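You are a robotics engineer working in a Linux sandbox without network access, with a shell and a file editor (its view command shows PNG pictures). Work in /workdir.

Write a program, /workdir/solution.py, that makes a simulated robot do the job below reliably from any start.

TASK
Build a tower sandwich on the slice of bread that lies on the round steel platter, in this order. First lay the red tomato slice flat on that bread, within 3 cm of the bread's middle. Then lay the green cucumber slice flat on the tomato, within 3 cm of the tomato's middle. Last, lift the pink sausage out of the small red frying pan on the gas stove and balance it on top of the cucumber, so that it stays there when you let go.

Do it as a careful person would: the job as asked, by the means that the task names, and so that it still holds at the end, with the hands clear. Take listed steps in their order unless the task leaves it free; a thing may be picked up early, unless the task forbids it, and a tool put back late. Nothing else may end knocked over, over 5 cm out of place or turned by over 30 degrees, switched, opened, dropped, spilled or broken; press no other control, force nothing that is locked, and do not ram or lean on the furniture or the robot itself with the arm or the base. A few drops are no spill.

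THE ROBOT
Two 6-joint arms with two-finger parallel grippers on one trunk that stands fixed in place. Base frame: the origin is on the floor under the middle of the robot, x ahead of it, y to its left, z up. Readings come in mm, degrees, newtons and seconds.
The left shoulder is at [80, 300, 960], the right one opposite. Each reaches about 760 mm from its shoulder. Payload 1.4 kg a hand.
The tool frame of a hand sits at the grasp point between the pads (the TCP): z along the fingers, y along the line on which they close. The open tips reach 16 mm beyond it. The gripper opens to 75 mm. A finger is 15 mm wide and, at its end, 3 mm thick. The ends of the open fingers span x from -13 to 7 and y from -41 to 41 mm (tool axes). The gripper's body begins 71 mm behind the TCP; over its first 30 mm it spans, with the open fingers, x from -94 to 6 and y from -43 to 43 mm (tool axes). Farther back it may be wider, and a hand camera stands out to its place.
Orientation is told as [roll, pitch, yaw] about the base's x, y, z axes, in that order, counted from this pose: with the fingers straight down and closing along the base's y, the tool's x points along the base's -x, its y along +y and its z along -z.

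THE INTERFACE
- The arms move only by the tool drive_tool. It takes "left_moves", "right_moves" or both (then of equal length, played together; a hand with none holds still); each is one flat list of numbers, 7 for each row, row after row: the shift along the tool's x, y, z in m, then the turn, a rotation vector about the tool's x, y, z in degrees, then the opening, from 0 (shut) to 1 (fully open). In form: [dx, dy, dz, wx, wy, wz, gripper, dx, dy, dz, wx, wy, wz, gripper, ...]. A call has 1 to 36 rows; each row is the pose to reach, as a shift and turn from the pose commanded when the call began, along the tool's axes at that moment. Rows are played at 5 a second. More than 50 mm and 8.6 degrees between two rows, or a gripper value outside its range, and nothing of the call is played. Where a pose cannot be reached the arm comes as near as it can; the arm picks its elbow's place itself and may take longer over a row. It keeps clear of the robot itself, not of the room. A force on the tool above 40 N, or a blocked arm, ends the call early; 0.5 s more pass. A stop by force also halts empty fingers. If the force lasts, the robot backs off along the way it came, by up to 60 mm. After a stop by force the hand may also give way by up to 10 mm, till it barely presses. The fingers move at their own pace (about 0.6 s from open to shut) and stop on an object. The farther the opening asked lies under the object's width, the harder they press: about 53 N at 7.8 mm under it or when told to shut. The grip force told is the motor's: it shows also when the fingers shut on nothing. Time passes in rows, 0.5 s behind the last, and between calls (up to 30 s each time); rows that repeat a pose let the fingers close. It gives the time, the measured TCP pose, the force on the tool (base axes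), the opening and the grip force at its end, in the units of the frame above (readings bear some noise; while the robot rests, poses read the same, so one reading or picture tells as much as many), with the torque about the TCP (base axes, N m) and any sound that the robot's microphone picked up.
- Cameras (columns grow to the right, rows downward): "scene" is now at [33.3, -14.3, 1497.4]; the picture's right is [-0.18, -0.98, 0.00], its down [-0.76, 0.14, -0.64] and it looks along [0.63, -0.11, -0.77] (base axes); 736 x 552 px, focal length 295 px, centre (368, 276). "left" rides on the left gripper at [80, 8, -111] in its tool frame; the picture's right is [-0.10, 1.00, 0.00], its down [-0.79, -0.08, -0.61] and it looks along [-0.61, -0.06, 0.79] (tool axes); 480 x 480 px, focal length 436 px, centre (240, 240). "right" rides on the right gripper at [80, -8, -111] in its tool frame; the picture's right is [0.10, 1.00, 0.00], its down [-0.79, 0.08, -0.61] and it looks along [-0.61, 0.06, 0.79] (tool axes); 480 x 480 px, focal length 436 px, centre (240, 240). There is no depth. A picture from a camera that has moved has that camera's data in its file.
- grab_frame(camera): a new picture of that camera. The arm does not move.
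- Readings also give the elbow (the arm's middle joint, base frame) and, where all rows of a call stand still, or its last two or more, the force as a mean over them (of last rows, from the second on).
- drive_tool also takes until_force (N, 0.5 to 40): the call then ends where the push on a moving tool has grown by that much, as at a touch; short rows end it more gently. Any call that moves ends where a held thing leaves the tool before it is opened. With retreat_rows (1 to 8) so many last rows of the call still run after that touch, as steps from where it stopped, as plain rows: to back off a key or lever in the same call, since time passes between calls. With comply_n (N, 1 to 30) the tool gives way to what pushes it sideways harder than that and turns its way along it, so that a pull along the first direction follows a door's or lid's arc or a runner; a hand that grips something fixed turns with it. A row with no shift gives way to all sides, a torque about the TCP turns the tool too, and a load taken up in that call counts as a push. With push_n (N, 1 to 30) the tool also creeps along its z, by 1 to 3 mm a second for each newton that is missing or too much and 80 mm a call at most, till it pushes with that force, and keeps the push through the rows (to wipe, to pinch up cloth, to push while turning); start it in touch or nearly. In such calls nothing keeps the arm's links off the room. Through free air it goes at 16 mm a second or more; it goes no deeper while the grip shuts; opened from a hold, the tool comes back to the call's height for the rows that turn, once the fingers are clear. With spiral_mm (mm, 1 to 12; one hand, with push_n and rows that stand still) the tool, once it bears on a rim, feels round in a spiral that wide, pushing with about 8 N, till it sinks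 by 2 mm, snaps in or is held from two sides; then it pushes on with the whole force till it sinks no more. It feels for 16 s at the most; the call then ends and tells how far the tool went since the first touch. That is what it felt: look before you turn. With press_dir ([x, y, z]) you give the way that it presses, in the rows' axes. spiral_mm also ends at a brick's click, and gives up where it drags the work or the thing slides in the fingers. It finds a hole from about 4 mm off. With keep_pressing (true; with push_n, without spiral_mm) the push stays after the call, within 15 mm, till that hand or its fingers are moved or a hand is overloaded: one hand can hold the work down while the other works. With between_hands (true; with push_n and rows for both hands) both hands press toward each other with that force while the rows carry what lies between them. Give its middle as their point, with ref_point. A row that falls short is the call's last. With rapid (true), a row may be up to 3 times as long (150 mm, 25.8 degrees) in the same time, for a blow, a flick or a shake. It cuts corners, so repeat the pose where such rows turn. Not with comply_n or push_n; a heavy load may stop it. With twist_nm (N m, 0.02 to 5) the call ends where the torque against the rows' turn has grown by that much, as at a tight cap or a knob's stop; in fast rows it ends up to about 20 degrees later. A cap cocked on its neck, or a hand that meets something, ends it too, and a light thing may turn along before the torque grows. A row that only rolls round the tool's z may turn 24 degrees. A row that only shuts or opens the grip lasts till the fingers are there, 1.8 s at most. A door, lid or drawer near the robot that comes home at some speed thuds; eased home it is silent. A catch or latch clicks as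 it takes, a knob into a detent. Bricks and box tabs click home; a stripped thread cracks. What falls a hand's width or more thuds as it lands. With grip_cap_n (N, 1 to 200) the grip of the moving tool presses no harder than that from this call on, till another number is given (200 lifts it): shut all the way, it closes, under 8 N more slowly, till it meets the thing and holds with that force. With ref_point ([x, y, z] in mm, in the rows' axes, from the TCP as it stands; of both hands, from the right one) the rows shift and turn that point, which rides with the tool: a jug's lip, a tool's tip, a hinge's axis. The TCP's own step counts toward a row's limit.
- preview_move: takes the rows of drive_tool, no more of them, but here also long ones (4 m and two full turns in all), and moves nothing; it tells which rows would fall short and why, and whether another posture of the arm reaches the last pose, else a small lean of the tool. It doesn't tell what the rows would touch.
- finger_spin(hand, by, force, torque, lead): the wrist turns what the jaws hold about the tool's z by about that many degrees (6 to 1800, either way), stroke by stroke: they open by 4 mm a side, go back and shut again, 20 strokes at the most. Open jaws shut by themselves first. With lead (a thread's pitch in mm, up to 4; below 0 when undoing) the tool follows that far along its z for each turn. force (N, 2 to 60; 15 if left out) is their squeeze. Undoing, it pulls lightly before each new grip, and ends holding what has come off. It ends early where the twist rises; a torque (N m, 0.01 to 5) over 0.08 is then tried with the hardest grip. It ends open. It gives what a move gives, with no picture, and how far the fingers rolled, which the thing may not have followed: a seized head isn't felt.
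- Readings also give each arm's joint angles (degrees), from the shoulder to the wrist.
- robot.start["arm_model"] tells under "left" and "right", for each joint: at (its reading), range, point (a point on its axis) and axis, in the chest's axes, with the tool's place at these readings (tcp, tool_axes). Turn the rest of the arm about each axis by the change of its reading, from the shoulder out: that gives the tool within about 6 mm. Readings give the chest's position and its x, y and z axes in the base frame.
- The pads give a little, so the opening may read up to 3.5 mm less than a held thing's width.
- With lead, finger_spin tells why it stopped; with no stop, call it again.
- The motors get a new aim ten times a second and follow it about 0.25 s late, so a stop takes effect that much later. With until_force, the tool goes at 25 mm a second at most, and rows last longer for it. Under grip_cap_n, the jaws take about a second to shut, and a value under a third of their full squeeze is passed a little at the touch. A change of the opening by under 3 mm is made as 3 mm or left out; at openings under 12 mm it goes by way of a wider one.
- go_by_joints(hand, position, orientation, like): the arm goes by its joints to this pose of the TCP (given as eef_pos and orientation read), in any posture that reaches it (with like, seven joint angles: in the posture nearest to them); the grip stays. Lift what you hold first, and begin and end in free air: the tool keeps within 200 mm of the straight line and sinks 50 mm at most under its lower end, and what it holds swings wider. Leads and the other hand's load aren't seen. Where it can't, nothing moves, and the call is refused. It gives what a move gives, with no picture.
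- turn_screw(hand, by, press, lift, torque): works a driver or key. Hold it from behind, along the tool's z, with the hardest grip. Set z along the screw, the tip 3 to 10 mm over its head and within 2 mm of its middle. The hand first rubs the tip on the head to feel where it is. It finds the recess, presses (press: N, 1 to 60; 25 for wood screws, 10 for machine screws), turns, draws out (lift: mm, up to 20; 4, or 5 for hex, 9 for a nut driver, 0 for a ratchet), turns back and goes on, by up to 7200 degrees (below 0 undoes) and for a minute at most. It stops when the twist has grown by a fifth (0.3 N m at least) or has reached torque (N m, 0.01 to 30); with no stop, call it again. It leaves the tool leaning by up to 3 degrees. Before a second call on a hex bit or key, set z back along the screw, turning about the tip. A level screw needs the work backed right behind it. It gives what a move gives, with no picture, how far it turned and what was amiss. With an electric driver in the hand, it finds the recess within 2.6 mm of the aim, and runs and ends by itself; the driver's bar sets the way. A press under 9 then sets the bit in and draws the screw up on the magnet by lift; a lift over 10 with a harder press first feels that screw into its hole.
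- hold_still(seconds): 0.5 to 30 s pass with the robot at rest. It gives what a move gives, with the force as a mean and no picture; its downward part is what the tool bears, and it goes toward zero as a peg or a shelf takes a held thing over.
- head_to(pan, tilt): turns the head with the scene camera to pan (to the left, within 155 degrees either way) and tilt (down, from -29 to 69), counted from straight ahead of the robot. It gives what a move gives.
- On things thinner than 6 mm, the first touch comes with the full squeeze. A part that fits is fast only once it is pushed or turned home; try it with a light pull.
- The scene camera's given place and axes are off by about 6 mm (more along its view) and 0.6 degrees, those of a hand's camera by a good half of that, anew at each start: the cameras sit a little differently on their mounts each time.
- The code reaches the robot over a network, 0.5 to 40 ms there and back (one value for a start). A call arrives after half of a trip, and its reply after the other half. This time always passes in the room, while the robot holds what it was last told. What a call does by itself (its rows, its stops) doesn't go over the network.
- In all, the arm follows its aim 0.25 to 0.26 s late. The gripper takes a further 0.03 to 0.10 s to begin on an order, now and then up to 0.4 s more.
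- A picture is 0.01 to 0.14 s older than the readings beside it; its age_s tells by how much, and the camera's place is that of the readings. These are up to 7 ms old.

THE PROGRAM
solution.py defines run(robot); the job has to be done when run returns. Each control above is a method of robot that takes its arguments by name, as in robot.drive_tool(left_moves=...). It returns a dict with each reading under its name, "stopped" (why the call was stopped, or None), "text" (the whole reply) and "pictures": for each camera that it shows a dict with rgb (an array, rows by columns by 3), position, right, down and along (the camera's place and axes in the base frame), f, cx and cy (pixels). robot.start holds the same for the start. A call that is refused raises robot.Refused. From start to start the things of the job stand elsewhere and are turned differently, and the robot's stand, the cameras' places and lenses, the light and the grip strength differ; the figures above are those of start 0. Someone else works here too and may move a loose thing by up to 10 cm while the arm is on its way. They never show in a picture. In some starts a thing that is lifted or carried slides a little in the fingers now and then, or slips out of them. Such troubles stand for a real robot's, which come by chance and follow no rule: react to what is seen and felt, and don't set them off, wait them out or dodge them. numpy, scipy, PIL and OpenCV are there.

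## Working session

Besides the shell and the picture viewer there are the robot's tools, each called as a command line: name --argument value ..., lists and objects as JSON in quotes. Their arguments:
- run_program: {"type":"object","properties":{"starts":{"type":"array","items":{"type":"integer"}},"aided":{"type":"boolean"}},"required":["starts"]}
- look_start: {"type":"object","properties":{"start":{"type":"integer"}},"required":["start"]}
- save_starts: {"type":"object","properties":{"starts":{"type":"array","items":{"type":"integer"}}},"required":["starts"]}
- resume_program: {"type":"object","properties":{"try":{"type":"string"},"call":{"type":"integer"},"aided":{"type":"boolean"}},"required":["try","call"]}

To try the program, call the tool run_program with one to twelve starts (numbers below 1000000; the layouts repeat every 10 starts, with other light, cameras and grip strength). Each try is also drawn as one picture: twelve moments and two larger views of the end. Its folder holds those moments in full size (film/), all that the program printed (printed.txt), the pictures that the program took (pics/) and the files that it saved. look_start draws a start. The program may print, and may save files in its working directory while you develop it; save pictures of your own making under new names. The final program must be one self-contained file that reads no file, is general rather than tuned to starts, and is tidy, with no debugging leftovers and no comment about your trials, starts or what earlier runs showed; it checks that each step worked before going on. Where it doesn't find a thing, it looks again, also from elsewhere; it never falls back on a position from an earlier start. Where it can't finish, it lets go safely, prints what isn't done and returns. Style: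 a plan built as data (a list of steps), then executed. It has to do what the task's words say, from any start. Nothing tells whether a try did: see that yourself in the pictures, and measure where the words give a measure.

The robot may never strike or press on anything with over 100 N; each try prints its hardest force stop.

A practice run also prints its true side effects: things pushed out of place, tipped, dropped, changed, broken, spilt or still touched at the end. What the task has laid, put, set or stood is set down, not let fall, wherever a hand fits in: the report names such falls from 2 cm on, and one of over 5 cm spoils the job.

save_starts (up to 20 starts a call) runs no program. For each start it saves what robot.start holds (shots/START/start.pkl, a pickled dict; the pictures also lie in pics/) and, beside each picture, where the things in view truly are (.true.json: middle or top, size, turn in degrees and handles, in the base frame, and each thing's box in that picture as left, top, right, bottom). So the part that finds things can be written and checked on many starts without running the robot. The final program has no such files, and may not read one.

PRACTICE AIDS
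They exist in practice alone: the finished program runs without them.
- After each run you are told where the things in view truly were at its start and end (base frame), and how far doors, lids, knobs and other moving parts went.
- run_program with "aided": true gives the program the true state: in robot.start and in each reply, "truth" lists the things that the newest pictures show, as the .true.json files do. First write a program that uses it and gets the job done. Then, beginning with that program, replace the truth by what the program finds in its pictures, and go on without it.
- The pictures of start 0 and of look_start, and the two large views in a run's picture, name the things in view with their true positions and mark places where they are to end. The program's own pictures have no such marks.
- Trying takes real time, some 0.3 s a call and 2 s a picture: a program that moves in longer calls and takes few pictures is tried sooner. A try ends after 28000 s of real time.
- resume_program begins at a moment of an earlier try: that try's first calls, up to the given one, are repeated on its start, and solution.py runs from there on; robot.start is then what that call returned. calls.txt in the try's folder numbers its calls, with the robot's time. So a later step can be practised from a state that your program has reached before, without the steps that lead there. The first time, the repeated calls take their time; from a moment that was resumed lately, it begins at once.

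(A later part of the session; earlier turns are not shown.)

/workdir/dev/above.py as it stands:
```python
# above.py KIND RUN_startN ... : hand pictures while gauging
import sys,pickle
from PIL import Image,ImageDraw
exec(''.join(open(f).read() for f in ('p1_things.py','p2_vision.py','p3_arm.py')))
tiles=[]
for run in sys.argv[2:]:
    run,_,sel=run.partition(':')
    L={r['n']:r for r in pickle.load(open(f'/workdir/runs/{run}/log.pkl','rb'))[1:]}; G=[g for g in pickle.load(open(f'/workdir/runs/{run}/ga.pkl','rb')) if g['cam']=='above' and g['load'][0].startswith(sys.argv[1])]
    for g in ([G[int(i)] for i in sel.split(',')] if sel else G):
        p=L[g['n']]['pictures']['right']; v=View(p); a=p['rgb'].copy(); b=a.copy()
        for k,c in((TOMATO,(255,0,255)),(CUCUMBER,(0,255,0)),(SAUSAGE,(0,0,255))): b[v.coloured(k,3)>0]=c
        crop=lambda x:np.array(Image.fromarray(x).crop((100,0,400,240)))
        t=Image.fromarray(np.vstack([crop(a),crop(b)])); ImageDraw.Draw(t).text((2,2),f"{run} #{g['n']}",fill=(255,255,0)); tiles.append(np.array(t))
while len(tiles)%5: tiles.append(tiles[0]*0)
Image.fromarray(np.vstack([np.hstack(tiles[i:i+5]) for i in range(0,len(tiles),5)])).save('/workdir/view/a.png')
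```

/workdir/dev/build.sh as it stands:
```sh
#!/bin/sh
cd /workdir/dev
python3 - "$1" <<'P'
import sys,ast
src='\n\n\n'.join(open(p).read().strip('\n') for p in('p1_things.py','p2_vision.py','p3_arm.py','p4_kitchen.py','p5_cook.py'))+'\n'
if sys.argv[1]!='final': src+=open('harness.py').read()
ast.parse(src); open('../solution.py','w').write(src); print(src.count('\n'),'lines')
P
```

```bash
cd /workdir/dev; cp p1_061.txt p1_things.py; cp p2_061.txt p2_vision.py; ./build.sh final; sed -n 1,420p ../solution.py
```

```text
1322 lines
"""Builds a tower sandwich: tomato on the bread, cucumber on the tomato, sausage on the cucumber.

The head camera tells roughly where things are. The right hand's camera guides that hand to a thing,
and the fingertips find the surface under it by touch. Over the sandwich the two hand cameras, one
from above and one from the side, line the load up; it is let go without pressing, and then checked.

Lengths are in mm, angles in degrees, places in the base frame. A hand pose is the array
[x, y, z, yaw, tilt, lean]: with the last three at zero the fingers point down; tilt swings them
ahead, lean lifts one finger above the other.
"""
from contextlib import suppress
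from dataclasses import dataclass, replace

import cv2
import numpy as np
from scipy.optimize import least_squares
from scipy.spatial.transform import Rotation

UP = np.array([0.0, 0.0, 1.0])


# ---------------------------------------------------------------- the things and the plan

@dataclass(frozen=True)
class Kind:
    """A thing's colour and shape: a flat core of half sides `core`, grown by `radius`.

    The fingers hold it, without harm, at the opening `pinched`. From its mirror image in the steel
    a `pale` thing is told by its brightness, a vivid one by the least contrast at its `edge`.
    """
    name: str
    hue: tuple
    saturation: float
    radius: float
    height: float
    core: tuple = (0.0, 0.0)
    pinched: float = 0.0
    rolls: bool = False
    pale: bool = False
    edge: float = 0.0

    @property
    def width(self):
        return 2 * (self.radius + self.core[1])

    @property
    def half_length(self):
        return self.radius + self.core[0]

    def surface(self):
        """Points on the thing's outside, about its middle."""
        rings = [(1.0, -1.0), (1.0, 1.0)]
        if self.rolls:
            rings = [(np.cos(a), np.sin(a)) for a in np.linspace(-1.5, 1.5, 11)]
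        around = heading(np.arange(4, 360, 8))
        return np.vstack([around * self.radius * spread + np.sign(around) * [*self.core, 0]
                          + UP * rise * self.height / 2 for spread, rise in rings])


BREAD = Kind("bread", (31, 66), 0.08, 23.5, 2.0, core=(30.3, 30.3), pale=True)
TOMATO = Kind("tomato slice", (0, 13), 0.27, 27.8, 8.0, pinched=54.0, edge=32.0)
CUCUMBER = Kind("cucumber slice", (58, 150), 0.11, 20.0, 6.0, pinched=39.9)
SAUSAGE = Kind("sausage", (10.5, 25), 0.2, 9.5, 19.0, core=(30.5, 0.0), pinched=15.8, rolls=True)
JUG = Kind("jug", (-15, 4), 0.25, 32.0, 85.0)
FOOD = (BREAD, TOMATO, CUCUMBER, SAUSAGE)


@dataclass(frozen=True)
class Step:
    """Lay `thing` on `base`, with its middle at most `tolerance` from the middle of the base.

    It is let go `gap` above its base, so that the fingers do not press on the layers beneath.
    Once it lies right, later steps may nudge it up to `NUDGED_TOLERANCE` from that middle.
    """
    thing: Kind
    base: Kind
    tolerance: float
    gap: float


PLAN = [
    Step(TOMATO, BREAD, tolerance=22.0, gap=7.5),
    Step(CUCUMBER, TOMATO, tolerance=16.0, gap=6.0),
    Step(SAUSAGE, CUCUMBER, tolerance=15.0, gap=5.5),
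]
NUDGED_TOLERANCE = 24.0

# Nominal sizes of the kitchenware; they give first guesses and room to keep, no more.
WORKTOP = 800.0
BOARD_TOP, BREAD_TOP = WORKTOP + 14, WORKTOP + 30
PLATTER_RIM, PLATTER_RADIUS = WORKTOP + 37, 112.0
STOVE_TOP, GRILL_TOP, BACK_ROW_TOP = WORKTOP + 70, WORKTOP + 150, WORKTOP + 330
PAN_FLOOR, PAN_RIM, PAN_RADIUS = WORKTOP + 93, WORKTOP + 130, 95.0
HANDLE_HEIGHT, HANDLE_END = WORKTOP + 137, 245.0
JUG_TOP, JUG_RADIUS = WORKTOP + 200, 60.0

HOVER_GAP, LOOKING_GAP, RETURN_GAP = 34.0, 15.0, 4.0
STRAIGHT_LIFT = 22.0
STEEPEST_HOVER_VIEW = 42.0
DISTANT_VIEW_DOUBT = 28.0
MOST_TRIES = 15


class Trouble(Exception):
    """A part of a step did not work; the step may be tried again."""


def lying_on(kind):
    """The kinds that the plan lays over this one."""
    return [step.thing for index, step in enumerate(PLAN) if kind in [earlier.base for earlier in PLAN[:index + 1]]]


def stack_height(kind):
    """Height of the top of this kind in the finished sandwich."""
    return BREAD_TOP + sum(layer.height for layer in FOOD[1:FOOD.index(kind) + 1])


def heading(yaw):
    """Level unit vector(s) of the given yaw."""
    angle = np.radians(yaw)
    return np.stack([np.cos(angle), np.sin(angle), np.zeros_like(angle)], axis=-1)


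def bearing(vector):
    return np.degrees(np.arctan2(vector[..., 1], vector[..., 0]))


def wrap(angle, period=360):
    return (angle + period / 2) % period - period / 2


def apart(a, b):
    """Level distance of two places."""
    return float(np.hypot(a[0] - b[0], a[1] - b[1]))


def grid(*axes):
    """Every combination of the given values, as one flat array for each axis."""
    return [values.ravel() for values in np.meshgrid(*axes)]


# ---------------------------------------------------------------- seeing

SLANT, FRINGE = 3.0, 0.4
PALE_LEVELS, CRUST_SATURATION = (0.45, 0.65, 0.8, 0.93), 0.35


@dataclass
class Sighting:
    """Where a thing was seen.

    `match` is the share of its outline that fits, `merit` also counts the colour inside and round
    it, and `spread` is the covariance of its middle as the camera sees it.
    """
    kind: Kind
    middle: np.ndarray
    yaw: float = 0.0
    match: float = 1.0
    spread: np.ndarray = None
    merit: float = 1.0

    @property
    def top(self):
        return self.middle[2] + self.kind.height / 2

    @property
    def foot(self):
        return self.middle[2] - self.kind.height / 2


def blobs_of(mask, area, zone):
    """The mask's patches of roughly this area; those that lie in `zone` are also offered as one."""
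    count, labels, stats, _ = cv2.connectedComponentsWithStats(mask)
    blobs = [labels == k for k in range(1, count) if 0.04 < stats[k, cv2.CC_STAT_AREA] / area < 12]
    parts = [blob for blob in blobs if (blob & zone).sum() > 0.5 * blob.sum()]
    return blobs + [np.any(parts, axis=0)] * (len(parts) > 1)


class View:
    """A white-balanced picture with its camera. `hidden` marks pixels that may hide a thing."""
    DIRECTIONS = heading(np.arange(0, 360, 10))[:, :2].T

    def __init__(self, picture):
        self.origin = np.array(picture["position"], float)
        self.axes = np.array([picture["right"], picture["down"], picture["along"]], float)
        self.focal = picture["f"]
        self.centre = np.array([picture["cx"], picture["cy"]]) - 0.5
        rgb = cv2.GaussianBlur(picture["rgb"].astype(np.float32), (0, 0), 0.7)
        self.grey = rgb.mean(axis=2)
        self.washed_out = rgb.min(axis=2) > 232
        self.contrast = cv2.morphologyEx(rgb, cv2.MORPH_GRADIENT, np.ones((5, 5), np.uint8)).max(axis=2)
        hsv = cv2.cvtColor(rgb / self.colour_cast(rgb) / 255, cv2.COLOR_RGB2HSV)
        self.hue, self.saturation, self.value = wrap(hsv[..., 0]), hsv[..., 1], hsv[..., 2]
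        self.bleached = ((rgb[..., 0] > np.maximum(238, rgb[..., 2] + 14))
                         & (self.hue > 10) & (self.hue < 120) & (self.saturation > 0.05))
        self.hidden = np.ones(self.grey.shape, np.uint8)
        self.hidden[1:-1, 1:-1] = 0

    @staticmethod
    def colour_cast(rgb):
        """The colour that the many grey surfaces have in this picture."""
        pixels = rgb[::3, ::3].reshape(-1, 3)
        pixels = pixels[(pixels.min(axis=1) > 45) & (pixels.max(axis=1) < 245)]
        tints = pixels / pixels.mean(axis=1, keepdims=True)
        cast = np.ones(3, np.float32)
        for tolerance in (0.13, 0.08, 0.05):
            near = np.abs(tints - cast).max(axis=1) < tolerance
            if near.sum() > 50:
                cast = np.median(tints[near], axis=0)
        return cast

    def project(self, points):
        local = (points - self.origin) @ self.axes.T
        return self.centre + self.focal * local[..., :2] / np.maximum(local[..., 2:], 1.0)

    def ray(self, pixel):
        return np.append((pixel - self.centre) / self.focal, 1.0) @ self.axes

    def at_height(self, seen, height):
        """The sighting, slid along its line of sight to this height."""
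        ray = seen.middle - self.origin
        return replace(seen, middle=self.origin + ray * (height - self.origin[2]) / ray[2])

    def scale_at(self, place):
        """Pixels per mm at this place."""
        return self.focal / np.linalg.norm(place - self.origin)

    def sample(self, image, points):
        u, v = np.moveaxis(np.rint(self.project(points)).astype(int), -1, 0)
        return image[np.clip(v, 0, image.shape[0] - 1), np.clip(u, 0, image.shape[1] - 1)]

    def shadow_of(self, points):
        """Mask of the pixels that the convex hull of these points covers."""
        mask = np.zeros_like(self.hidden)
        corners = np.clip(np.rint(self.project(points)), -5000, 5000).astype(np.int32)
        return cv2.fillConvexPoly(mask, cv2.convexHull(corners), 1)

    def coloured(self, kind, scale, dimmest=0.0, also=False):
        """Mask of the kind's colour and the pixels in `also`, rid of fringes; `scale` is in pixels per mm."""
        mask = also | ((self.hue > kind.hue[0]) & (self.hue < kind.hue[1]) & ~self.washed_out
                       & (self.saturation * np.minimum(2 * self.value, 1) > kind.saturation))
        fringe = np.clip(1.2 * scale, 1, 3)
        if kind.pale:
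            glare = (self.grey > 225) & (dimmest > PALE_LEVELS[0])
            mask = (mask | glare) & (self.value > dimmest) & (self.saturation < CRUST_SATURATION)
            mask, fringe = cv2.blur(np.float32(mask), (2 * int(2 * scale) + 1,) * 2) > 0.45, 5 * scale
        brush = cv2.getStructuringElement(cv2.MORPH_ELLIPSE, (2 * int(fringe) + 1,) * 2)
        return cv2.morphologyEx(mask.astype(np.uint8), cv2.MORPH_OPEN, brush)

    def shows_traces_of(self, expected):
        """Whether some of the colour of a mostly hidden thing shows where it should lie."""
        zone = self.shadow_of(expected.middle + 1.3 * expected.kind.surface()) > 0
        return (self.coloured(expected.kind, self.scale_at(expected.middle)) & zone).sum() > 0.02 * zone.sum()

    def find(self, kind, guess, slack, within, cover=(), least=0.5, bleached=False):
        """Things of this kind at most `within` from `guess`, the best match first.

        `slack` tells how sure the guess is, sideways and in height. Kinds in `cover` may hide
        a part of the thing. At least the share `least` of its outline has to match. A pink thing
        may be `bleached`: it looks yellowish where the picture is too bright for its red.
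        """
        scale = self.scale_at(guess)
        masks = [self.coloured(kind, scale, level) for level in (PALE_LEVELS if kind.pale else [0])]
        if bleached:
            masks.append(self.coloured(kind, scale, also=self.bleached))
        hidden = self.hidden.copy()
        for other in cover:
            hidden |= self.coloured(other, scale) & (1 - masks[0])
        hidden = cv2.dilate(hidden, np.ones((2 * int(1.5 * scale) + 3,) * 2, np.uint8))
        area = kind.width * kind.half_length * scale ** 2
        zone = self.shadow_of(guess + kind.surface() * 1.5) > 0
        found = [self.fit(kind, blob, np.any(masks, axis=0) if kind.pale else mask, hidden, guess, slack)
                 for mask in masks for blob in blobs_of(mask, area, zone)]
        found = [seen for seen in found
                 if seen and seen.match >= least and apart(seen.middle, guess) <= within]
        return sorted(found, key=lambda seen: -seen.merit)

    def fit(self, kind, blob, coloured, hidden, guess, slack):
        """Places the kind's shape so that it reaches as far as the blob in every direction.

        Besides place and yaw, a small slant of the thing and a fringe round the blob are fitted.
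        """
        pixels = np.argwhere(blob)[:, ::-1]
        extent = pixels @ self.DIRECTIONS
        outermost = tuple(pixels[extent.argmax(axis=0), ::-1].T)
        visible = (hidden[outermost] == 0) & (self.contrast[outermost] >= kind.edge)
        if visible.mean() < 0.3:
            return None
        reach = extent.max(axis=0)[visible] + 0.3
        size = np.ptp(extent, axis=0).max()
        noise = 0.45 + 0.008 * size
        surface = kind.surface()
        expected = np.array([*guess, 0, 0, 0, 0])
        leeway = np.array([slack[0] / 3, slack[0] / 3, slack[1] / 3, np.inf, SLANT, SLANT, FRINGE])

        def turn(state):
            return Rotation.from_euler("zxy", state[3:6], degrees=True)

        def shape(state, growth=1.0):
            return state[:3] + turn(state).apply(surface * growth)

        def misfit(state):
            outline = (self.project(shape(state)) @ self.DIRECTIONS[:, visible]).max(axis=0)
            return (outline + state[6] - reach) / noise

        def residuals(state):
            gaps = misfit(state)
            return np.append(np.sign(gaps) * np.sqrt(np.log1p(gaps ** 2)), (state - expected) / leeway)

        ray = self.ray((pixels.min(axis=0) + pixels.max(axis=0)) / 2)
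        depths = [2 * kind.half_length * self.focal / size, (guess - self.origin) @ self.axes[2]]
        if ray[2] * (guess[2] - self.origin[2]) > 0:
            depths.append((guess[2] - self.origin[2]) / ray[2])
        yaws = np.arange(0, 180, 15) if kind.core[0] else [0]
        starts = [np.array([*self.origin + depth * ray, yaw, 0, 0, 0]) for depth in depths for yaw in yaws]
        start = min(starts, key=lambda state: np.sum(residuals(state) ** 2))
        state = start + least_squares(lambda change: residuals(start + change), 0 * start, max_nfev=40).x
        inside = self.shadow_of(shape(state)) > hidden
        around = (self.shadow_of(shape(state, 1.3)) > hidden) & ~inside
        if not (inside.any() and around.any()) or (blob | self.washed_out)[inside].mean() < 0.35:
            return None
        match = np.sum(np.abs(misfit(state)) < 2.2) / max(visible.sum(), 0.65 * len(visible))
        merit = match * (coloured[inside].mean() - coloured[around].mean())
        doubt = (0.03 + 4 / size) * (state[:3] - self.origin)
        spread = np.outer(doubt, doubt) + np.eye(3) * (0.025 * kind.half_length / max(match, 0.1) ** 2) ** 2
        return Sighting(kind, state[:3], state[3], match, spread, merit)

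    def find_held(self, expected, within):
        """Finds a thing in the hand, whose distance and yaw are known; dark fingers may hide parts of it.

        Its shape, dipped by several angles, is slid across the picture by up to `within`.
        """
        kind, scale = expected.kind, self.scale_at(expected.middle)
        evidence = np.where(self.coloured(kind, scale), 1.0, -1.0 * (self.value > 0.36) * ~self.washed_out)
        centre, reach = self.project(expected.middle), int(within * scale)
        best_score, shift = 0.2, None
        for dip in range(-8, 17, 4):
            turn = Rotation.from_euler("yz", [dip, expected.yaw], degrees=True)
            shape = self.shadow_of(expected.middle + turn.apply(kind.surface()))
            if not shape.any():
                continue
            zone = cv2.dilate(shape, np.ones((2 * int(3 * scale) + 1,) * 2, np.uint8))
            left, top, width, height = cv2.boundingRect(zone)
            pattern = (1.5 * shape - 0.5 * zone)[top:top + height, left:left + width]
            window = np.pad(evidence, reach)[top:top + height + 2 * reach, left:left + width + 2 * reach]
            scores = cv2.matchTemplate(np.float32(window), np.float32(pattern), cv2.TM_CCORR) / np.abs(pattern).sum()
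            _, score, _, corner = cv2.minMaxLoc(cv2.GaussianBlur(scores, (0, 0), scale))
            if score > best_score:
                best_score, shift = score, np.array(corner) - reach
        if shift is None:
            return None
        ray = self.ray(centre + shift)
        middle = self.origin + ray / np.linalg.norm(ray) * self.focal / scale
        return replace(expected, middle=middle, match=best_score, spread=np.eye(3) * 1.5 ** 2)

    def find_rim(self, near, height, radius, within):
        """Middle and contrast of the level circle with the clearest edge all the way round."""
        steps = np.arange(-within, within + 1, 4.0)
        middles = np.array([[near[0] + x, near[1] + y, height] for x in steps for y in steps
                            if np.hypot(x, y) <= within])
        around = heading(np.arange(0, 360, 6))
        rings = np.array([self.sample(self.grey, middles[:, None] + (radius + offset) * around)
                          for offset in (-5, -2.5, 0, 2.5, 5)])
        contrast = np.quantile(np.ptp(rings, axis=0) / rings.max(axis=0).clip(20), 0.2, axis=1)
        return middles[contrast.argmax()], contrast.max()

    def find_handle(self, pan):
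        """Yaw of the red handle that leaves this pan, and the share of it that is red."""
        yaws = np.arange(0, 360, 1.0)
        along = np.linspace(PAN_RADIUS + 30, HANDLE_END - 10, 14)[:, None]
        points = [pan[0], pan[1], HANDLE_HEIGHT] + along * heading(yaws)[:, None]
        red = (self.hue > -20) & (self.hue < 5) & (self.saturation > 0.45)
        share = self.sample(red, points).mean(axis=1)
        best = share >= 0.9 * share.max()
        return bearing(heading(yaws[best]).mean(axis=0)), share.max()


class Gauge:
    """Joins what the cameras tell of the hand position at which the load rests on its base.

    Each reading compares the two things within one picture, so that the errors of that camera's
    own place drop out. A camera's newest reading replaces its last.
    """

    def __init__(self, guess):
        self.readings = {"guess": (guess, np.diag([20.0, 20.0, 10.0]) ** 2)}

    def note(self, camera, hand, held, base):
        way = base.middle - held.middle + UP * (base.kind.height + held.kind.height) / 2
        spread = held.spread + base.spread + np.eye(3) * (0.05 * (held.middle[2] - base.middle[2])) ** 2
        self.readings[camera] = hand[:3] + way, spread

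    def position(self):
        places, spreads = map(np.array, zip(*self.readings.values()))
        weights = np.linalg.inv(spreads)
        return np.linalg.solve(weights.sum(axis=0), np.einsum("nij,nj->i", weights, places))


# ---------------------------------------------------------------- the arms

FINGERS_DOWN = np.diag([-1.0, 1.0, -1.0])
FULL_OPENING, FINGER_STEP = 75.0, 3.2
LEAST_GRIP, FIRM_GRIP = 0.55, 2.2
FREE_LAG = np.array([8.0, 8.0, 8.0, 3.0, 1.5, 1.5])
HAND_CAMERA = np.array([80.0, 0.0, -111.0])


def make_poses(places, yaw, tilt, lean):
    angles = np.stack(np.broadcast_arrays(yaw, tilt, lean), axis=-1)
    return np.concatenate(np.broadcast_arrays(places, angles), axis=-1).astype(float)


def tool_axes(poses):
    """The tool's axes, as columns, at the given pose(s)."""
    angles = poses[..., [3, 5, 4]] * [1, 1, -1]
    return Rotation.from_euler("ZXY", angles, degrees=True).as_matrix() @ FINGERS_DOWN


def on_hand(poses, points):
    """Where these tool-frame points are at the given pose(s)."""
```

```bash
cd /workdir/dev; sed -n 420,860p ../solution.py
```

```text
    """Where these tool-frame points are at the given pose(s)."""
    return poses[..., None, :3] + points @ np.swapaxes(tool_axes(poses), -1, -2)


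def shifted(poses, shift):
    return np.concatenate([poses[..., :3] + shift, poses[..., 3:]], axis=-1)


def raised(poses, rise, back=0.0):
    """Poses lifted in the plane of the pads; a tilted hand draws back by the share `back`."""
    yaw, tilt, lean = np.moveaxis(poses[..., 3:, None], -2, 0)
    way = (UP + np.tan(np.radians(lean)) * heading(yaw[..., 0] - 90)
           - back * np.sin(np.radians(tilt)) * heading(yaw[..., 0]))
    return shifted(poses, rise * way)


def finger_corners(opening, side):
    """Tool-frame corners of one finger: its tip's two first, then those of its root."""
    inner = opening / 2
    return np.array([[7, inner + 2, 16], [-8, inner + 2, 16], [6, inner + 27, -60], [-90, inner + 27, -60],
                     [6, inner, -60], [-90, inner, -60]]) * [1, side, 1]


def hand_shape(opening):
    """Balls (x, y, z, radius in the tool frame) that outline the right hand and its camera."""
    edges = [((0, -4, -140, 8), (87, -9, -120, 8)), ((-44, 0, -125, 35), (-44, 0, -195, 45))]
    for side in (-1, 1):
        front, rear, front_root, rear_root = np.c_[finger_corners(opening, side)[:4], np.zeros(4)]
        edges += [(front, front_root), (rear, rear_root), (front_root, rear_root),
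                  (front_root, (6, 43 * side, -100, 0)), (rear_root, (-94, 43 * side, -100, 0)),
                  ((2, 39 * side, -97, 4), (2, 0, -97, 4)), ((6, 43 * side, -100, 0), (-94, 43 * side, -100, 0))]
        edges += [((-94, 43 * side, back, 0), (-94, 0, back, 0)) for back in (-71, -100)]
    return np.vstack([np.linspace(a, b, 7) for a, b in edges] + [(87, -9, -120, 19)])


class Linkage:
    """The arm's joints, to tell which poses it reaches."""
    JOINTS = [0, 1, 3, 4, 5, 6]
    ELBOW = 2

    def __init__(self, start, side):
        model = start["arm_model"][side]
        chest, axes = np.array(start["chest position"]), np.array(start["chest axes"])
        self.rest, self.limits, pivots, hinges = (np.array(model[key])[self.JOINTS]
                                                  for key in ("at", "range", "point", "axis"))
        self.pivots = chest + pivots @ axes
        self.hinges = hinges @ axes / np.linalg.norm(hinges, axis=1, keepdims=True)
        self.tcp = chest + np.array(model["tcp"]) @ axes
        self.tool = Rotation.from_matrix((np.array(model["tool_axes"]) @ axes).T).as_matrix()
        self.base = self.pivots[0] * [1, 1, 0]

    def forward(self, angles):
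        """The TCP, the tool's axes and the Jacobian for each row of joint angles."""
        turn, shift = np.tile(np.eye(3), (len(angles), 1, 1)), np.zeros((len(angles), 3))
        pivots, hinges = [], []
        for pivot, hinge, change in zip(self.pivots, self.hinges, np.radians(angles - self.rest).T):
            pivots.append(turn @ pivot + shift)
            hinges.append(turn @ hinge)
            turn = turn @ Rotation.from_rotvec(change[:, None] * hinge).as_matrix()
            shift = pivots[-1] - turn @ pivot
        tcp = turn @ self.tcp + shift
        jacobian = np.concatenate([np.cross(hinges, tcp - np.array(pivots)), 200 * np.array(hinges)], axis=2)
        return tcp, turn @ self.tool, jacobian.transpose(1, 2, 0)

    def reaches(self, poses, spare):
        """Which poses are reached with `spare` degrees left in each joint and a bent elbow."""
        low, high = self.limits[:, 0] + spare, self.limits[:, 1] - spare
        low[self.ELBOW] = 15 + 3.5 * spare
        angles = np.tile(self.rest, (len(poses), 1))
        angles[:, 0] += self.hinges[0, 2] * (bearing(poses[:, :3] - self.base) - bearing(self.tcp - self.base))
        wanted = tool_axes(poses)
        for _ in range(16):
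            tcp, tool, jacobian = self.forward(angles)
            twist = Rotation.from_matrix(wanted @ tool.transpose(0, 2, 1)).as_rotvec()
            error = np.c_[poses[:, :3] - tcp, 200 * twist]
            transposed = jacobian.transpose(0, 2, 1)
            step = np.linalg.solve(transposed @ jacobian + 100 * np.eye(6), transposed @ error[..., None])[..., 0]
            step /= np.maximum(1, 2.5 * np.abs(step).max(axis=1, keepdims=True))
            angles = np.clip(angles + np.degrees(step), low, high)
        return np.linalg.norm(error, axis=1) < 1


class Arm:
    """Drives one arm. `aim` is the pose last commanded, `pose` the one last measured.

    `make_way` is called when the robot tells that the other arm is in the way.
    """

    def __init__(self, robot, side, make_way=lambda: None):
        self.robot, self.side, self.make_way = robot, side, make_way
        self.linkage = Linkage(robot.start, side)
        self.base = self.linkage.base
        self.read(robot.start)
        self.aim, self.opening = self.pose, FULL_OPENING

    def read(self, reply):
        turn = Rotation.from_euler("xyz", reply[f"{self.side}_orientation"], degrees=True)
        yaw, lean, pitch = turn.as_euler("ZXY", degrees=True)
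        self.pose = np.array([*reply[f"{self.side}_eef_pos"], yaw, -pitch, lean])
        self.width, self.squeeze = reply[f"{self.side}_width"], reply[f"{self.side}_gripper_force"]

    def azimuth(self, places):
        return bearing(places[..., :3] - self.base)

    def drive(self, *path, stride=30.0, rest=0, restarts=3):
        """Moves the aim through these poses, and rests there for `rest` rows.

        A soft thing that gives between the fingers may be reported lost; while they feel it, the move goes on.
        """
        poses = [self.aim]
        for pose in path:
            change = np.abs(pose - poses[-1])
            rows = max(np.linalg.norm(change[:3]) / stride, change[3:].sum() / 8, 1)
            poses += list(np.linspace(poses[-1], pose, int(np.ceil(rows)) + 1)[1:])
        poses = np.array(poses[1:] + poses[-1:] * rest)
        for batch in np.array_split(poses, int(np.ceil(len(poses) / 36))):
            axes = tool_axes(self.aim)
            rows = np.c_[(batch[:, :3] - self.aim[:3]) @ axes / 1000,
                         Rotation.from_matrix(axes.T @ tool_axes(batch)).as_rotvec(degrees=True),
                         np.full(len(batch), self.opening / FULL_OPENING)]
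            reply = self.robot.drive_tool(**{f"{self.side}_moves": rows.ravel().tolist()})
            self.read(reply)
            self.aim = batch[-1]
            if reply["stopped"] or "out of reach" in reply["text"]:
                self.aim = self.pose
            if "left the tool" in (reply["stopped"] or "") and self.squeeze >= LEAST_GRIP and restarts:
                reached = np.linalg.norm(poses - self.pose, axis=1).argmin()
                return self.drive(*poses[reached:], stride=stride, restarts=restarts - 1)
            if reply["stopped"]:
                raise Trouble(reply["stopped"].split(";")[0])
            if "other arm" in reply["text"]:
                self.make_way()

    def set_opening(self, opening, rest=2):
        """Moves the fingers alone; a call that is stopped is repeated."""
        aim, self.opening = self.aim, float(np.clip(opening, 0, FULL_OPENING))
        for _ in range(2):
            with suppress(Trouble):
                return self.drive(aim, rest=rest)

    def pinch(self, kind):
        """Closes the fingers on a soft thing, only as far as it takes to hold it; tells if they do."""
        for steps in (3, 2, 1, 0):
            self.set_opening(kind.pinched + steps * FINGER_STEP)
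            if self.squeeze > FIRM_GRIP:
                break
        # Fingers that overshoot come back with the next call, so only that one tells how they hold.
        self.set_opening(self.opening)
        return any(self.holds() for _ in range(2)) and self.width < kind.pinched + 2 * FINGER_STEP

    def holds(self):
        """Whether the fingers feel something between them; if several readings deny it, they close a step more."""
        for closing in (0, 0, 0, FINGER_STEP):
            if self.squeeze < LEAST_GRIP:
                self.set_opening(self.opening - closing)
        return self.squeeze >= LEAST_GRIP and self.width > FINGER_STEP

    def descend(self, pose, beyond=0.0):
        """Lowers the hand in small steps to this pose, or up to `beyond` past it; tells if it was stopped.

        A stopped hand is left resting lightly on what it met. The farther the arm is stretched,
        the longer the hand may stick even in free air.
        """
        self.drive(self.aim + raised(pose, np.clip(self.pose[2] - pose[2], 5, 16)) - self.pose)
        lowest, patience = pose[2] - beyond, 3 + apart(pose, self.base) / 62
        trail = [(self.aim[2], self.pose[2])]
        while self.pose[2] > lowest + 0.7 and len(trail) < 30:
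            drift = raised(pose, self.pose[2] - pose[2]) - self.pose
            steering = 0.6 if self.pose[2] > pose[2] + 5 or not beyond else 0.2
            step = np.clip(self.pose[2] - lowest, 1.5, 3.0)
            self.drive(raised(self.aim + steering * drift * [1, 1, 0, 0, 0, 0], -step))
            trail.append((self.aim[2], self.pose[2]))
            earlier = np.array([entry for entry in trail if entry[0] > self.aim[2] + patience - 0.5])
            lag = self.pose[2] - self.aim[2]
            if len(earlier) and self.pose[2] > earlier[:, 1].min() - 2 and lag > patience / 2:
                free_lag = np.clip(np.median(earlier[:, 1] - earlier[:, 0]), 2.5, lag)
                self.drive(raised(self.aim, lag - free_lag + 0.5))
                return True
        return False

    def touch_down(self, pose):
        """Sets the fingertips lightly on the hard surface near this pose."""
        if not self.descend(pose, beyond=24):
            raise Trouble("the fingers met nothing where they should have touched down")

    def ease_down(self, pose):
        """Lowers the hand to this pose in free air; it backs off if it meets anything."""
        if self.descend(pose):
            self.drive(raised(self.aim, 5))

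    def drawn_in(self, azimuth, tilt=0.0):
        """Pose(s) near the arm's foot and high above the worktop."""
        return make_poses(self.base + 235 * heading(azimuth) + UP * 1020, azimuth, tilt, 0.0)

    def swing(self, azimuth, tilt=0.0):
        """Turns the drawn-in arm to this azimuth."""
        self.drive(*self.drawn_in(np.linspace(self.azimuth(self.aim), azimuth, 10)[1:], tilt), rest=1)
        # After a stop the robot's aim is known only roughly; in free air the hand shows where it is.
        if not tilt and (np.abs(self.pose - self.aim) > FREE_LAG).any():
            self.aim = self.pose


# ---------------------------------------------------------------- the room to move in

@dataclass
class Obstacle:
    """All that lies within `radius` of a level line, or of a ring round it, between two heights.

    Its place may be off by `doubt`, which counts for less the nearer the hand has to go.
    """
    start: np.ndarray
    end: np.ndarray
    top: float
    radius: float = 0.0
    ring: float = 0.0
    bottom: float = 0.0
    doubt: float = 0.0

    def distance(self, points):
        line, offset = (self.end - self.start)[:2], points[..., :2] - self.start[:2]
        along = np.clip(offset @ line / max(line @ line, 1), 0, 1)
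        beside = np.abs(np.linalg.norm(offset - along[..., None] * line, axis=-1) - self.ring) - self.radius
        above = np.maximum(points[..., 2] - self.top, self.bottom - points[..., 2])
        gap = np.hypot(beside.clip(0), above.clip(0)) + np.maximum(beside, above).clip(max=0)
        return gap - np.clip(0.6 * gap, 0, self.doubt)


def outline_of(seen):
    kind = seen.kind
    half = (kind.core[0] - kind.core[1]) * heading(seen.yaw)
    return Obstacle(seen.middle - half, seen.middle + half, seen.top, kind.radius + 1.2 * kind.core[1])


class Kitchen:
    """What has been seen where, and how much room it leaves the arm."""

    def __init__(self, base):
        self.base = base
        self.things = {}
        self.misses, self.vacated = [], []
        self.platter = self.pan = self.stove = self.lookout = None
        self.handle_yaw, self.pan_doubt = 180.0, 0.0

    def in_pan(self, place):
        return self.pan is not None and apart(place, self.pan) < PAN_RADIUS

    def on_stove(self, place):
        return self.stove is not None and place[0] > self.stove[0] - 138 and -330 < place[1] - self.stove[1] < 150

    def on_platter(self, place):
        return self.platter is not None and apart(place, self.platter) < PLATTER_RADIUS

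    def lies_near(self, kind, place, radius):
        """Whether a part of the thing is known to lie within `radius` of this place."""
        return kind in self.things and outline_of(self.things[kind]).distance(place * [1, 1, 0]) < radius

    def free_spot(self):
        """The roomiest of the places on the board that a thing has been taken from."""
        if not self.vacated:
            raise Trouble("no free spot is known")
        return max(self.vacated, key=lambda spot: min(apart(spot, seen.middle) for seen in self.things.values()))

    def note(self, view, seen):
        """Takes the hand camera's sighting of a known thing; a small correction holds for its neighbours, too."""
        last = self.things[seen.kind].middle
        shift = (seen.middle - last) * [1, 1, 0]
        correction = shift * (np.linalg.norm(shift) < 45)
        if seen.kind is BREAD:
            self.platter = self.platter + shift
        elif self.in_pan(last):
            near, rim = self.pan + correction, seen.foot + PAN_RIM - PAN_FLOOR
            pan, contrast = view.find_rim(near, rim, PAN_RADIUS, 24)
            pan = pan if contrast > 0.2 else np.append(near[:2], rim)
            # The fingertips' height is off by about half as much as that of a view from farther back.
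            excess = UP * (seen.foot - PAN_FLOOR) / 2
            self.pan, self.pan_doubt, seen = pan - excess, 0.0, replace(seen, middle=seen.middle - excess)
        elif not self.on_platter(last):
            if self.pan_doubt:
                self.pan = self.pan + correction
            if JUG in self.things:
                self.things[JUG].middle += correction
        self.things[seen.kind] = seen

    def candidates(self, view, kind, foot, height_slack, **options):
        """Sightings before the arm, or near where the thing was; those that came to nothing come last."""
        place, within = (self.things[kind].middle, 140) if kind in self.things else (self.base + [380, 0, 0], 480)
        guess = np.append(place[:2], foot + kind.height / 2)
        found = view.find(kind, guess, (np.inf, height_slack), within, **options)
        return sorted((seen for seen in found if seen.middle[0] > self.base[0] + 90), key=lambda seen: -seen.merit
                      + 0.25 * sum(kind is missed.kind and apart(seen.middle, missed.middle) < 25
                                   for missed in self.misses))

    def recognise(self, view, kind, height_slack):
        """Finds a thing anywhere in the view, and notes the platter or pan that it lies on."""
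        if kind is BREAD:
            for seen in self.candidates(view, kind, BREAD_TOP - kind.height, height_slack,
                                        cover=lying_on(kind), least=0.75):
                platter, contrast = view.find_rim(seen.middle, PLATTER_RIM, PLATTER_RADIUS, 40)
                if contrast > 0.12:
                    self.platter = platter
                    return seen
            return None
        if kind is SAUSAGE:
            for seen in self.candidates(view, kind, PAN_FLOOR, height_slack, bleached=True):
                pan, contrast = view.find_rim(seen.middle, PAN_RIM, PAN_RADIUS, 64)
                handle_yaw, redness = view.find_handle(pan)
                if contrast > 0.15 and redness > 0.6:
                    self.pan, self.handle_yaw, self.pan_doubt = pan, handle_yaw, DISTANT_VIEW_DOUBT
                    self.stove = pan if self.stove is None else self.stove
                    return seen
            if self.pan is None:
                return None
        for seen in self.candidates(view, kind, BOARD_TOP - 7, height_slack, cover=lying_on(kind), least=0.3):
            if kind is JUG:
                return seen
            seen = self.settled(view, seen)
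            if seen.match >= (0.5 if self.on_platter(seen.middle) else 0.7):
                return seen
        return None

    def settled(self, view, seen):
        """Slides a sighting along its line of sight onto the first raised support that this meets."""
        for foot, holds in ((PAN_FLOOR, self.in_pan), (STOVE_TOP, self.on_stove), (BREAD_TOP, self.on_platter)):
            slid = view.at_height(seen, foot + seen.kind.height / 2)
            if holds(slid.middle):
                return slid
        return seen

    def obstacles(self, ignoring):
        """The arms' own feet, the watching hand, the kitchenware, and the food but for `ignoring`."""
        platter, pan, found = self.platter, self.pan, []
        for foot in (self.base, self.base * [1, -1, 1]):
            found += [Obstacle(foot, foot, 1010, 70), Obstacle(foot + [0, -60, 0], foot + [0, 60, 0], 865, 112)]
        if self.lookout is not None:
            tip, wrist = on_hand(self.lookout, np.array([[0, 0, 0], [0, 0, -260]]))
            found.append(Obstacle(tip, wrist, np.inf, 60, bottom=tip[2] - 35))
        if platter is not None:
            found.append(Obstacle(platter, platter, PLATTER_RIM, ring=PLATTER_RADIUS))
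        if pan is not None:
            found.append(Obstacle(pan, pan, pan[2], 3, ring=PAN_RADIUS - 3))
            for start, rise in ((PAN_RADIUS + 10, 4), (PAN_RADIUS + 55, 13), (PAN_RADIUS + 80, 21)):
                ends = pan + np.outer([start, HANDLE_END], heading(self.handle_yaw))
                found.append(Obstacle(*ends, pan[2] + rise, 12, bottom=pan[2] - 20, doubt=self.pan_doubt))
            for start, end, top in (((-138, 150), (-138, -330), STOVE_TOP), ((-123, 154), (-123, 700), GRILL_TOP),
                                    ((-123, 154), (200, 154), GRILL_TOP), ((-50, 165), (-50, 700), BACK_ROW_TOP),
                                    ((-123, -330), (-123, -800), BACK_ROW_TOP)):
                found.append(Obstacle(self.stove[:2] + start, self.stove[:2] + end, top))
            found.append(Obstacle(self.stove + [20, 0, 0], self.stove + [20, -200, 0], STOVE_TOP, 145))
        for kind, seen in self.things.items():
            if kind is JUG:
                found.append(Obstacle(seen.middle, seen.middle, JUG_TOP, JUG_RADIUS))
            elif kind not in ignoring:
                found.append(outline_of(seen))
        return found

    def clearance(self, poses, balls, ignoring=(), floor=WORKTOP):
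        """The least room round these tool-frame balls at each pose."""
        points = on_hand(poses, balls[:, :3])
        gaps = [obstacle.distance(points) for obstacle in self.obstacles(ignoring)] + [points[..., 2] - floor]
        return (np.min(gaps, axis=0) - balls[:, 3]).min(axis=-1)

    def sight_room(self, cameras, seen):
        """By how much the lines from each camera to the ends of the thing miss the kitchenware."""
        ends = seen.middle + np.outer([-1, 1], seen.kind.half_length * heading(seen.yaw))
        lines = np.linspace(ends, cameras[:, None], 50)[2:]
        return np.min([obstacle.distance(lines) for obstacle in self.obstacles(FOOD)], axis=(0, 1, 3))


# ---------------------------------------------------------------- planning the hand's poses

def pinch_point(tilt):
    """The spot between the fingertips, in the tool frame, that belongs over a thing's middle."""
    return np.stack(np.broadcast_arrays(np.minimum(tilt / 6, 6.0), 0.0, 16.0), axis=-1)


def opening_for(kind):
    return min(kind.width + 28, FULL_OPENING)


def hovering(poses, kind):
    """Poses just clear of the thing, from which the fingers go down round it."""
    return raised(poses, 28 + kind.height, back=0.6)


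def lowest_tip(poses, opening):
    """Height of the lowest corner of the fingertips."""
    tips = np.vstack([finger_corners(opening, side)[:2] for side in (-1, 1)])
    return on_hand(poses, tips)[..., 2].min(axis=-1)


def on_surface(place, height, yaw, tilt, lean, opening):
    """Poses with the pinch point over this place and the lower fingertip at this height."""
    poses = make_poses(place, yaw, tilt, lean)
    poses = shifted(poses, -(tool_axes(poses) @ pinch_point(poses[:, 4])[..., None])[..., 0])
    return raised(poses, height - lowest_tip(poses, opening)[:, None])


def looking_at(place, yaw, tilt, lean, slant, distance):
    """Poses whose camera has this place `distance` away, `slant` degrees off the fingers' direction."""
    sight = HAND_CAMERA + distance[:, None] * heading(slant + 90)[..., [0, 2, 1]]
    poses = make_poses(place, yaw, tilt, lean)
    return shifted(poses, -(tool_axes(poses) @ sight[..., None])[..., 0])


class Planner:
    """Chooses poses and paths that the arm reaches and that keep clear of the kitchen."""

    def __init__(self, arm, kitchen):
        self.arm, self.kitchen = arm, kitchen

    def ranked(self, poses, cost, kind, opening, foot):
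        """Indices of the workable poses for a thing that rests at the height `foot`, the best first."""
        kitchen, shape = self.kitchen, hand_shape(opening)
        room = np.minimum(kitchen.clearance(poses, shape, FOOD, floor=0),
                          kitchen.clearance(poses, shape[shape[:, 3] > 0], FOOD, floor=BOARD_TOP))
        indices = np.flatnonzero(room > 4)
        beneath = [other for other, seen in kitchen.things.items() if other is kind or seen.top < foot + 5]
        cost = cost + 2 * (18 - np.minimum(room, kitchen.clearance(poses, shape, beneath, floor=0))).clip(0)
        if len(indices):
            way = np.vstack([poses[indices], raised(poses[indices], STRAIGHT_LIFT), hovering(poses[indices], kind)])
            easy, fair, possible = (self.arm.linkage.reaches(way, spare).reshape(3, -1).all(axis=0)
                                    for spare in (6, 4, 2))
            cost[indices] += 8 * ~easy + 16 * ~fair
            indices = indices[possible]
        return indices[np.argsort(cost[indices])]

    def grip(self, seen, goal, shunned=(), like=None):
        """A pose for taking the thing, such that the hand can lay it at `goal` as it lay.

        It is turned other than the grips in `shunned` where it can be, and much as `like` if given.
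        """
        kind, natural = seen.kind, self.arm.azimuth(seen.middle)
        yaws, tilts, leans, shorts = natural + np.arange(-90, 91, 10), np.arange(0, 46, 3), [0], [0]
        if kind.rolls:
            askew = np.add.outer([-180, 0, 180], [-45, -32, -20, -10, -5, 0, 5, 10, 20, 32, 45]).ravel()
            yaws = natural + wrap(seen.yaw - natural, 180) + askew
            yaws = yaws[np.abs(yaws - natural) < 110]
            tilts, leans, shorts = np.arange(0, 64, 3), [-16, -8, 0, 8, 16], [-4, 3, 10]
        yaw, tilt, lean, short = grid(yaws, tilts, leans, shorts)
        # A slice slips out ahead of tilted fingers unless they take it a little beyond its middle.
        beyond = tilt / 8 * (not kind.rolls) - short
```

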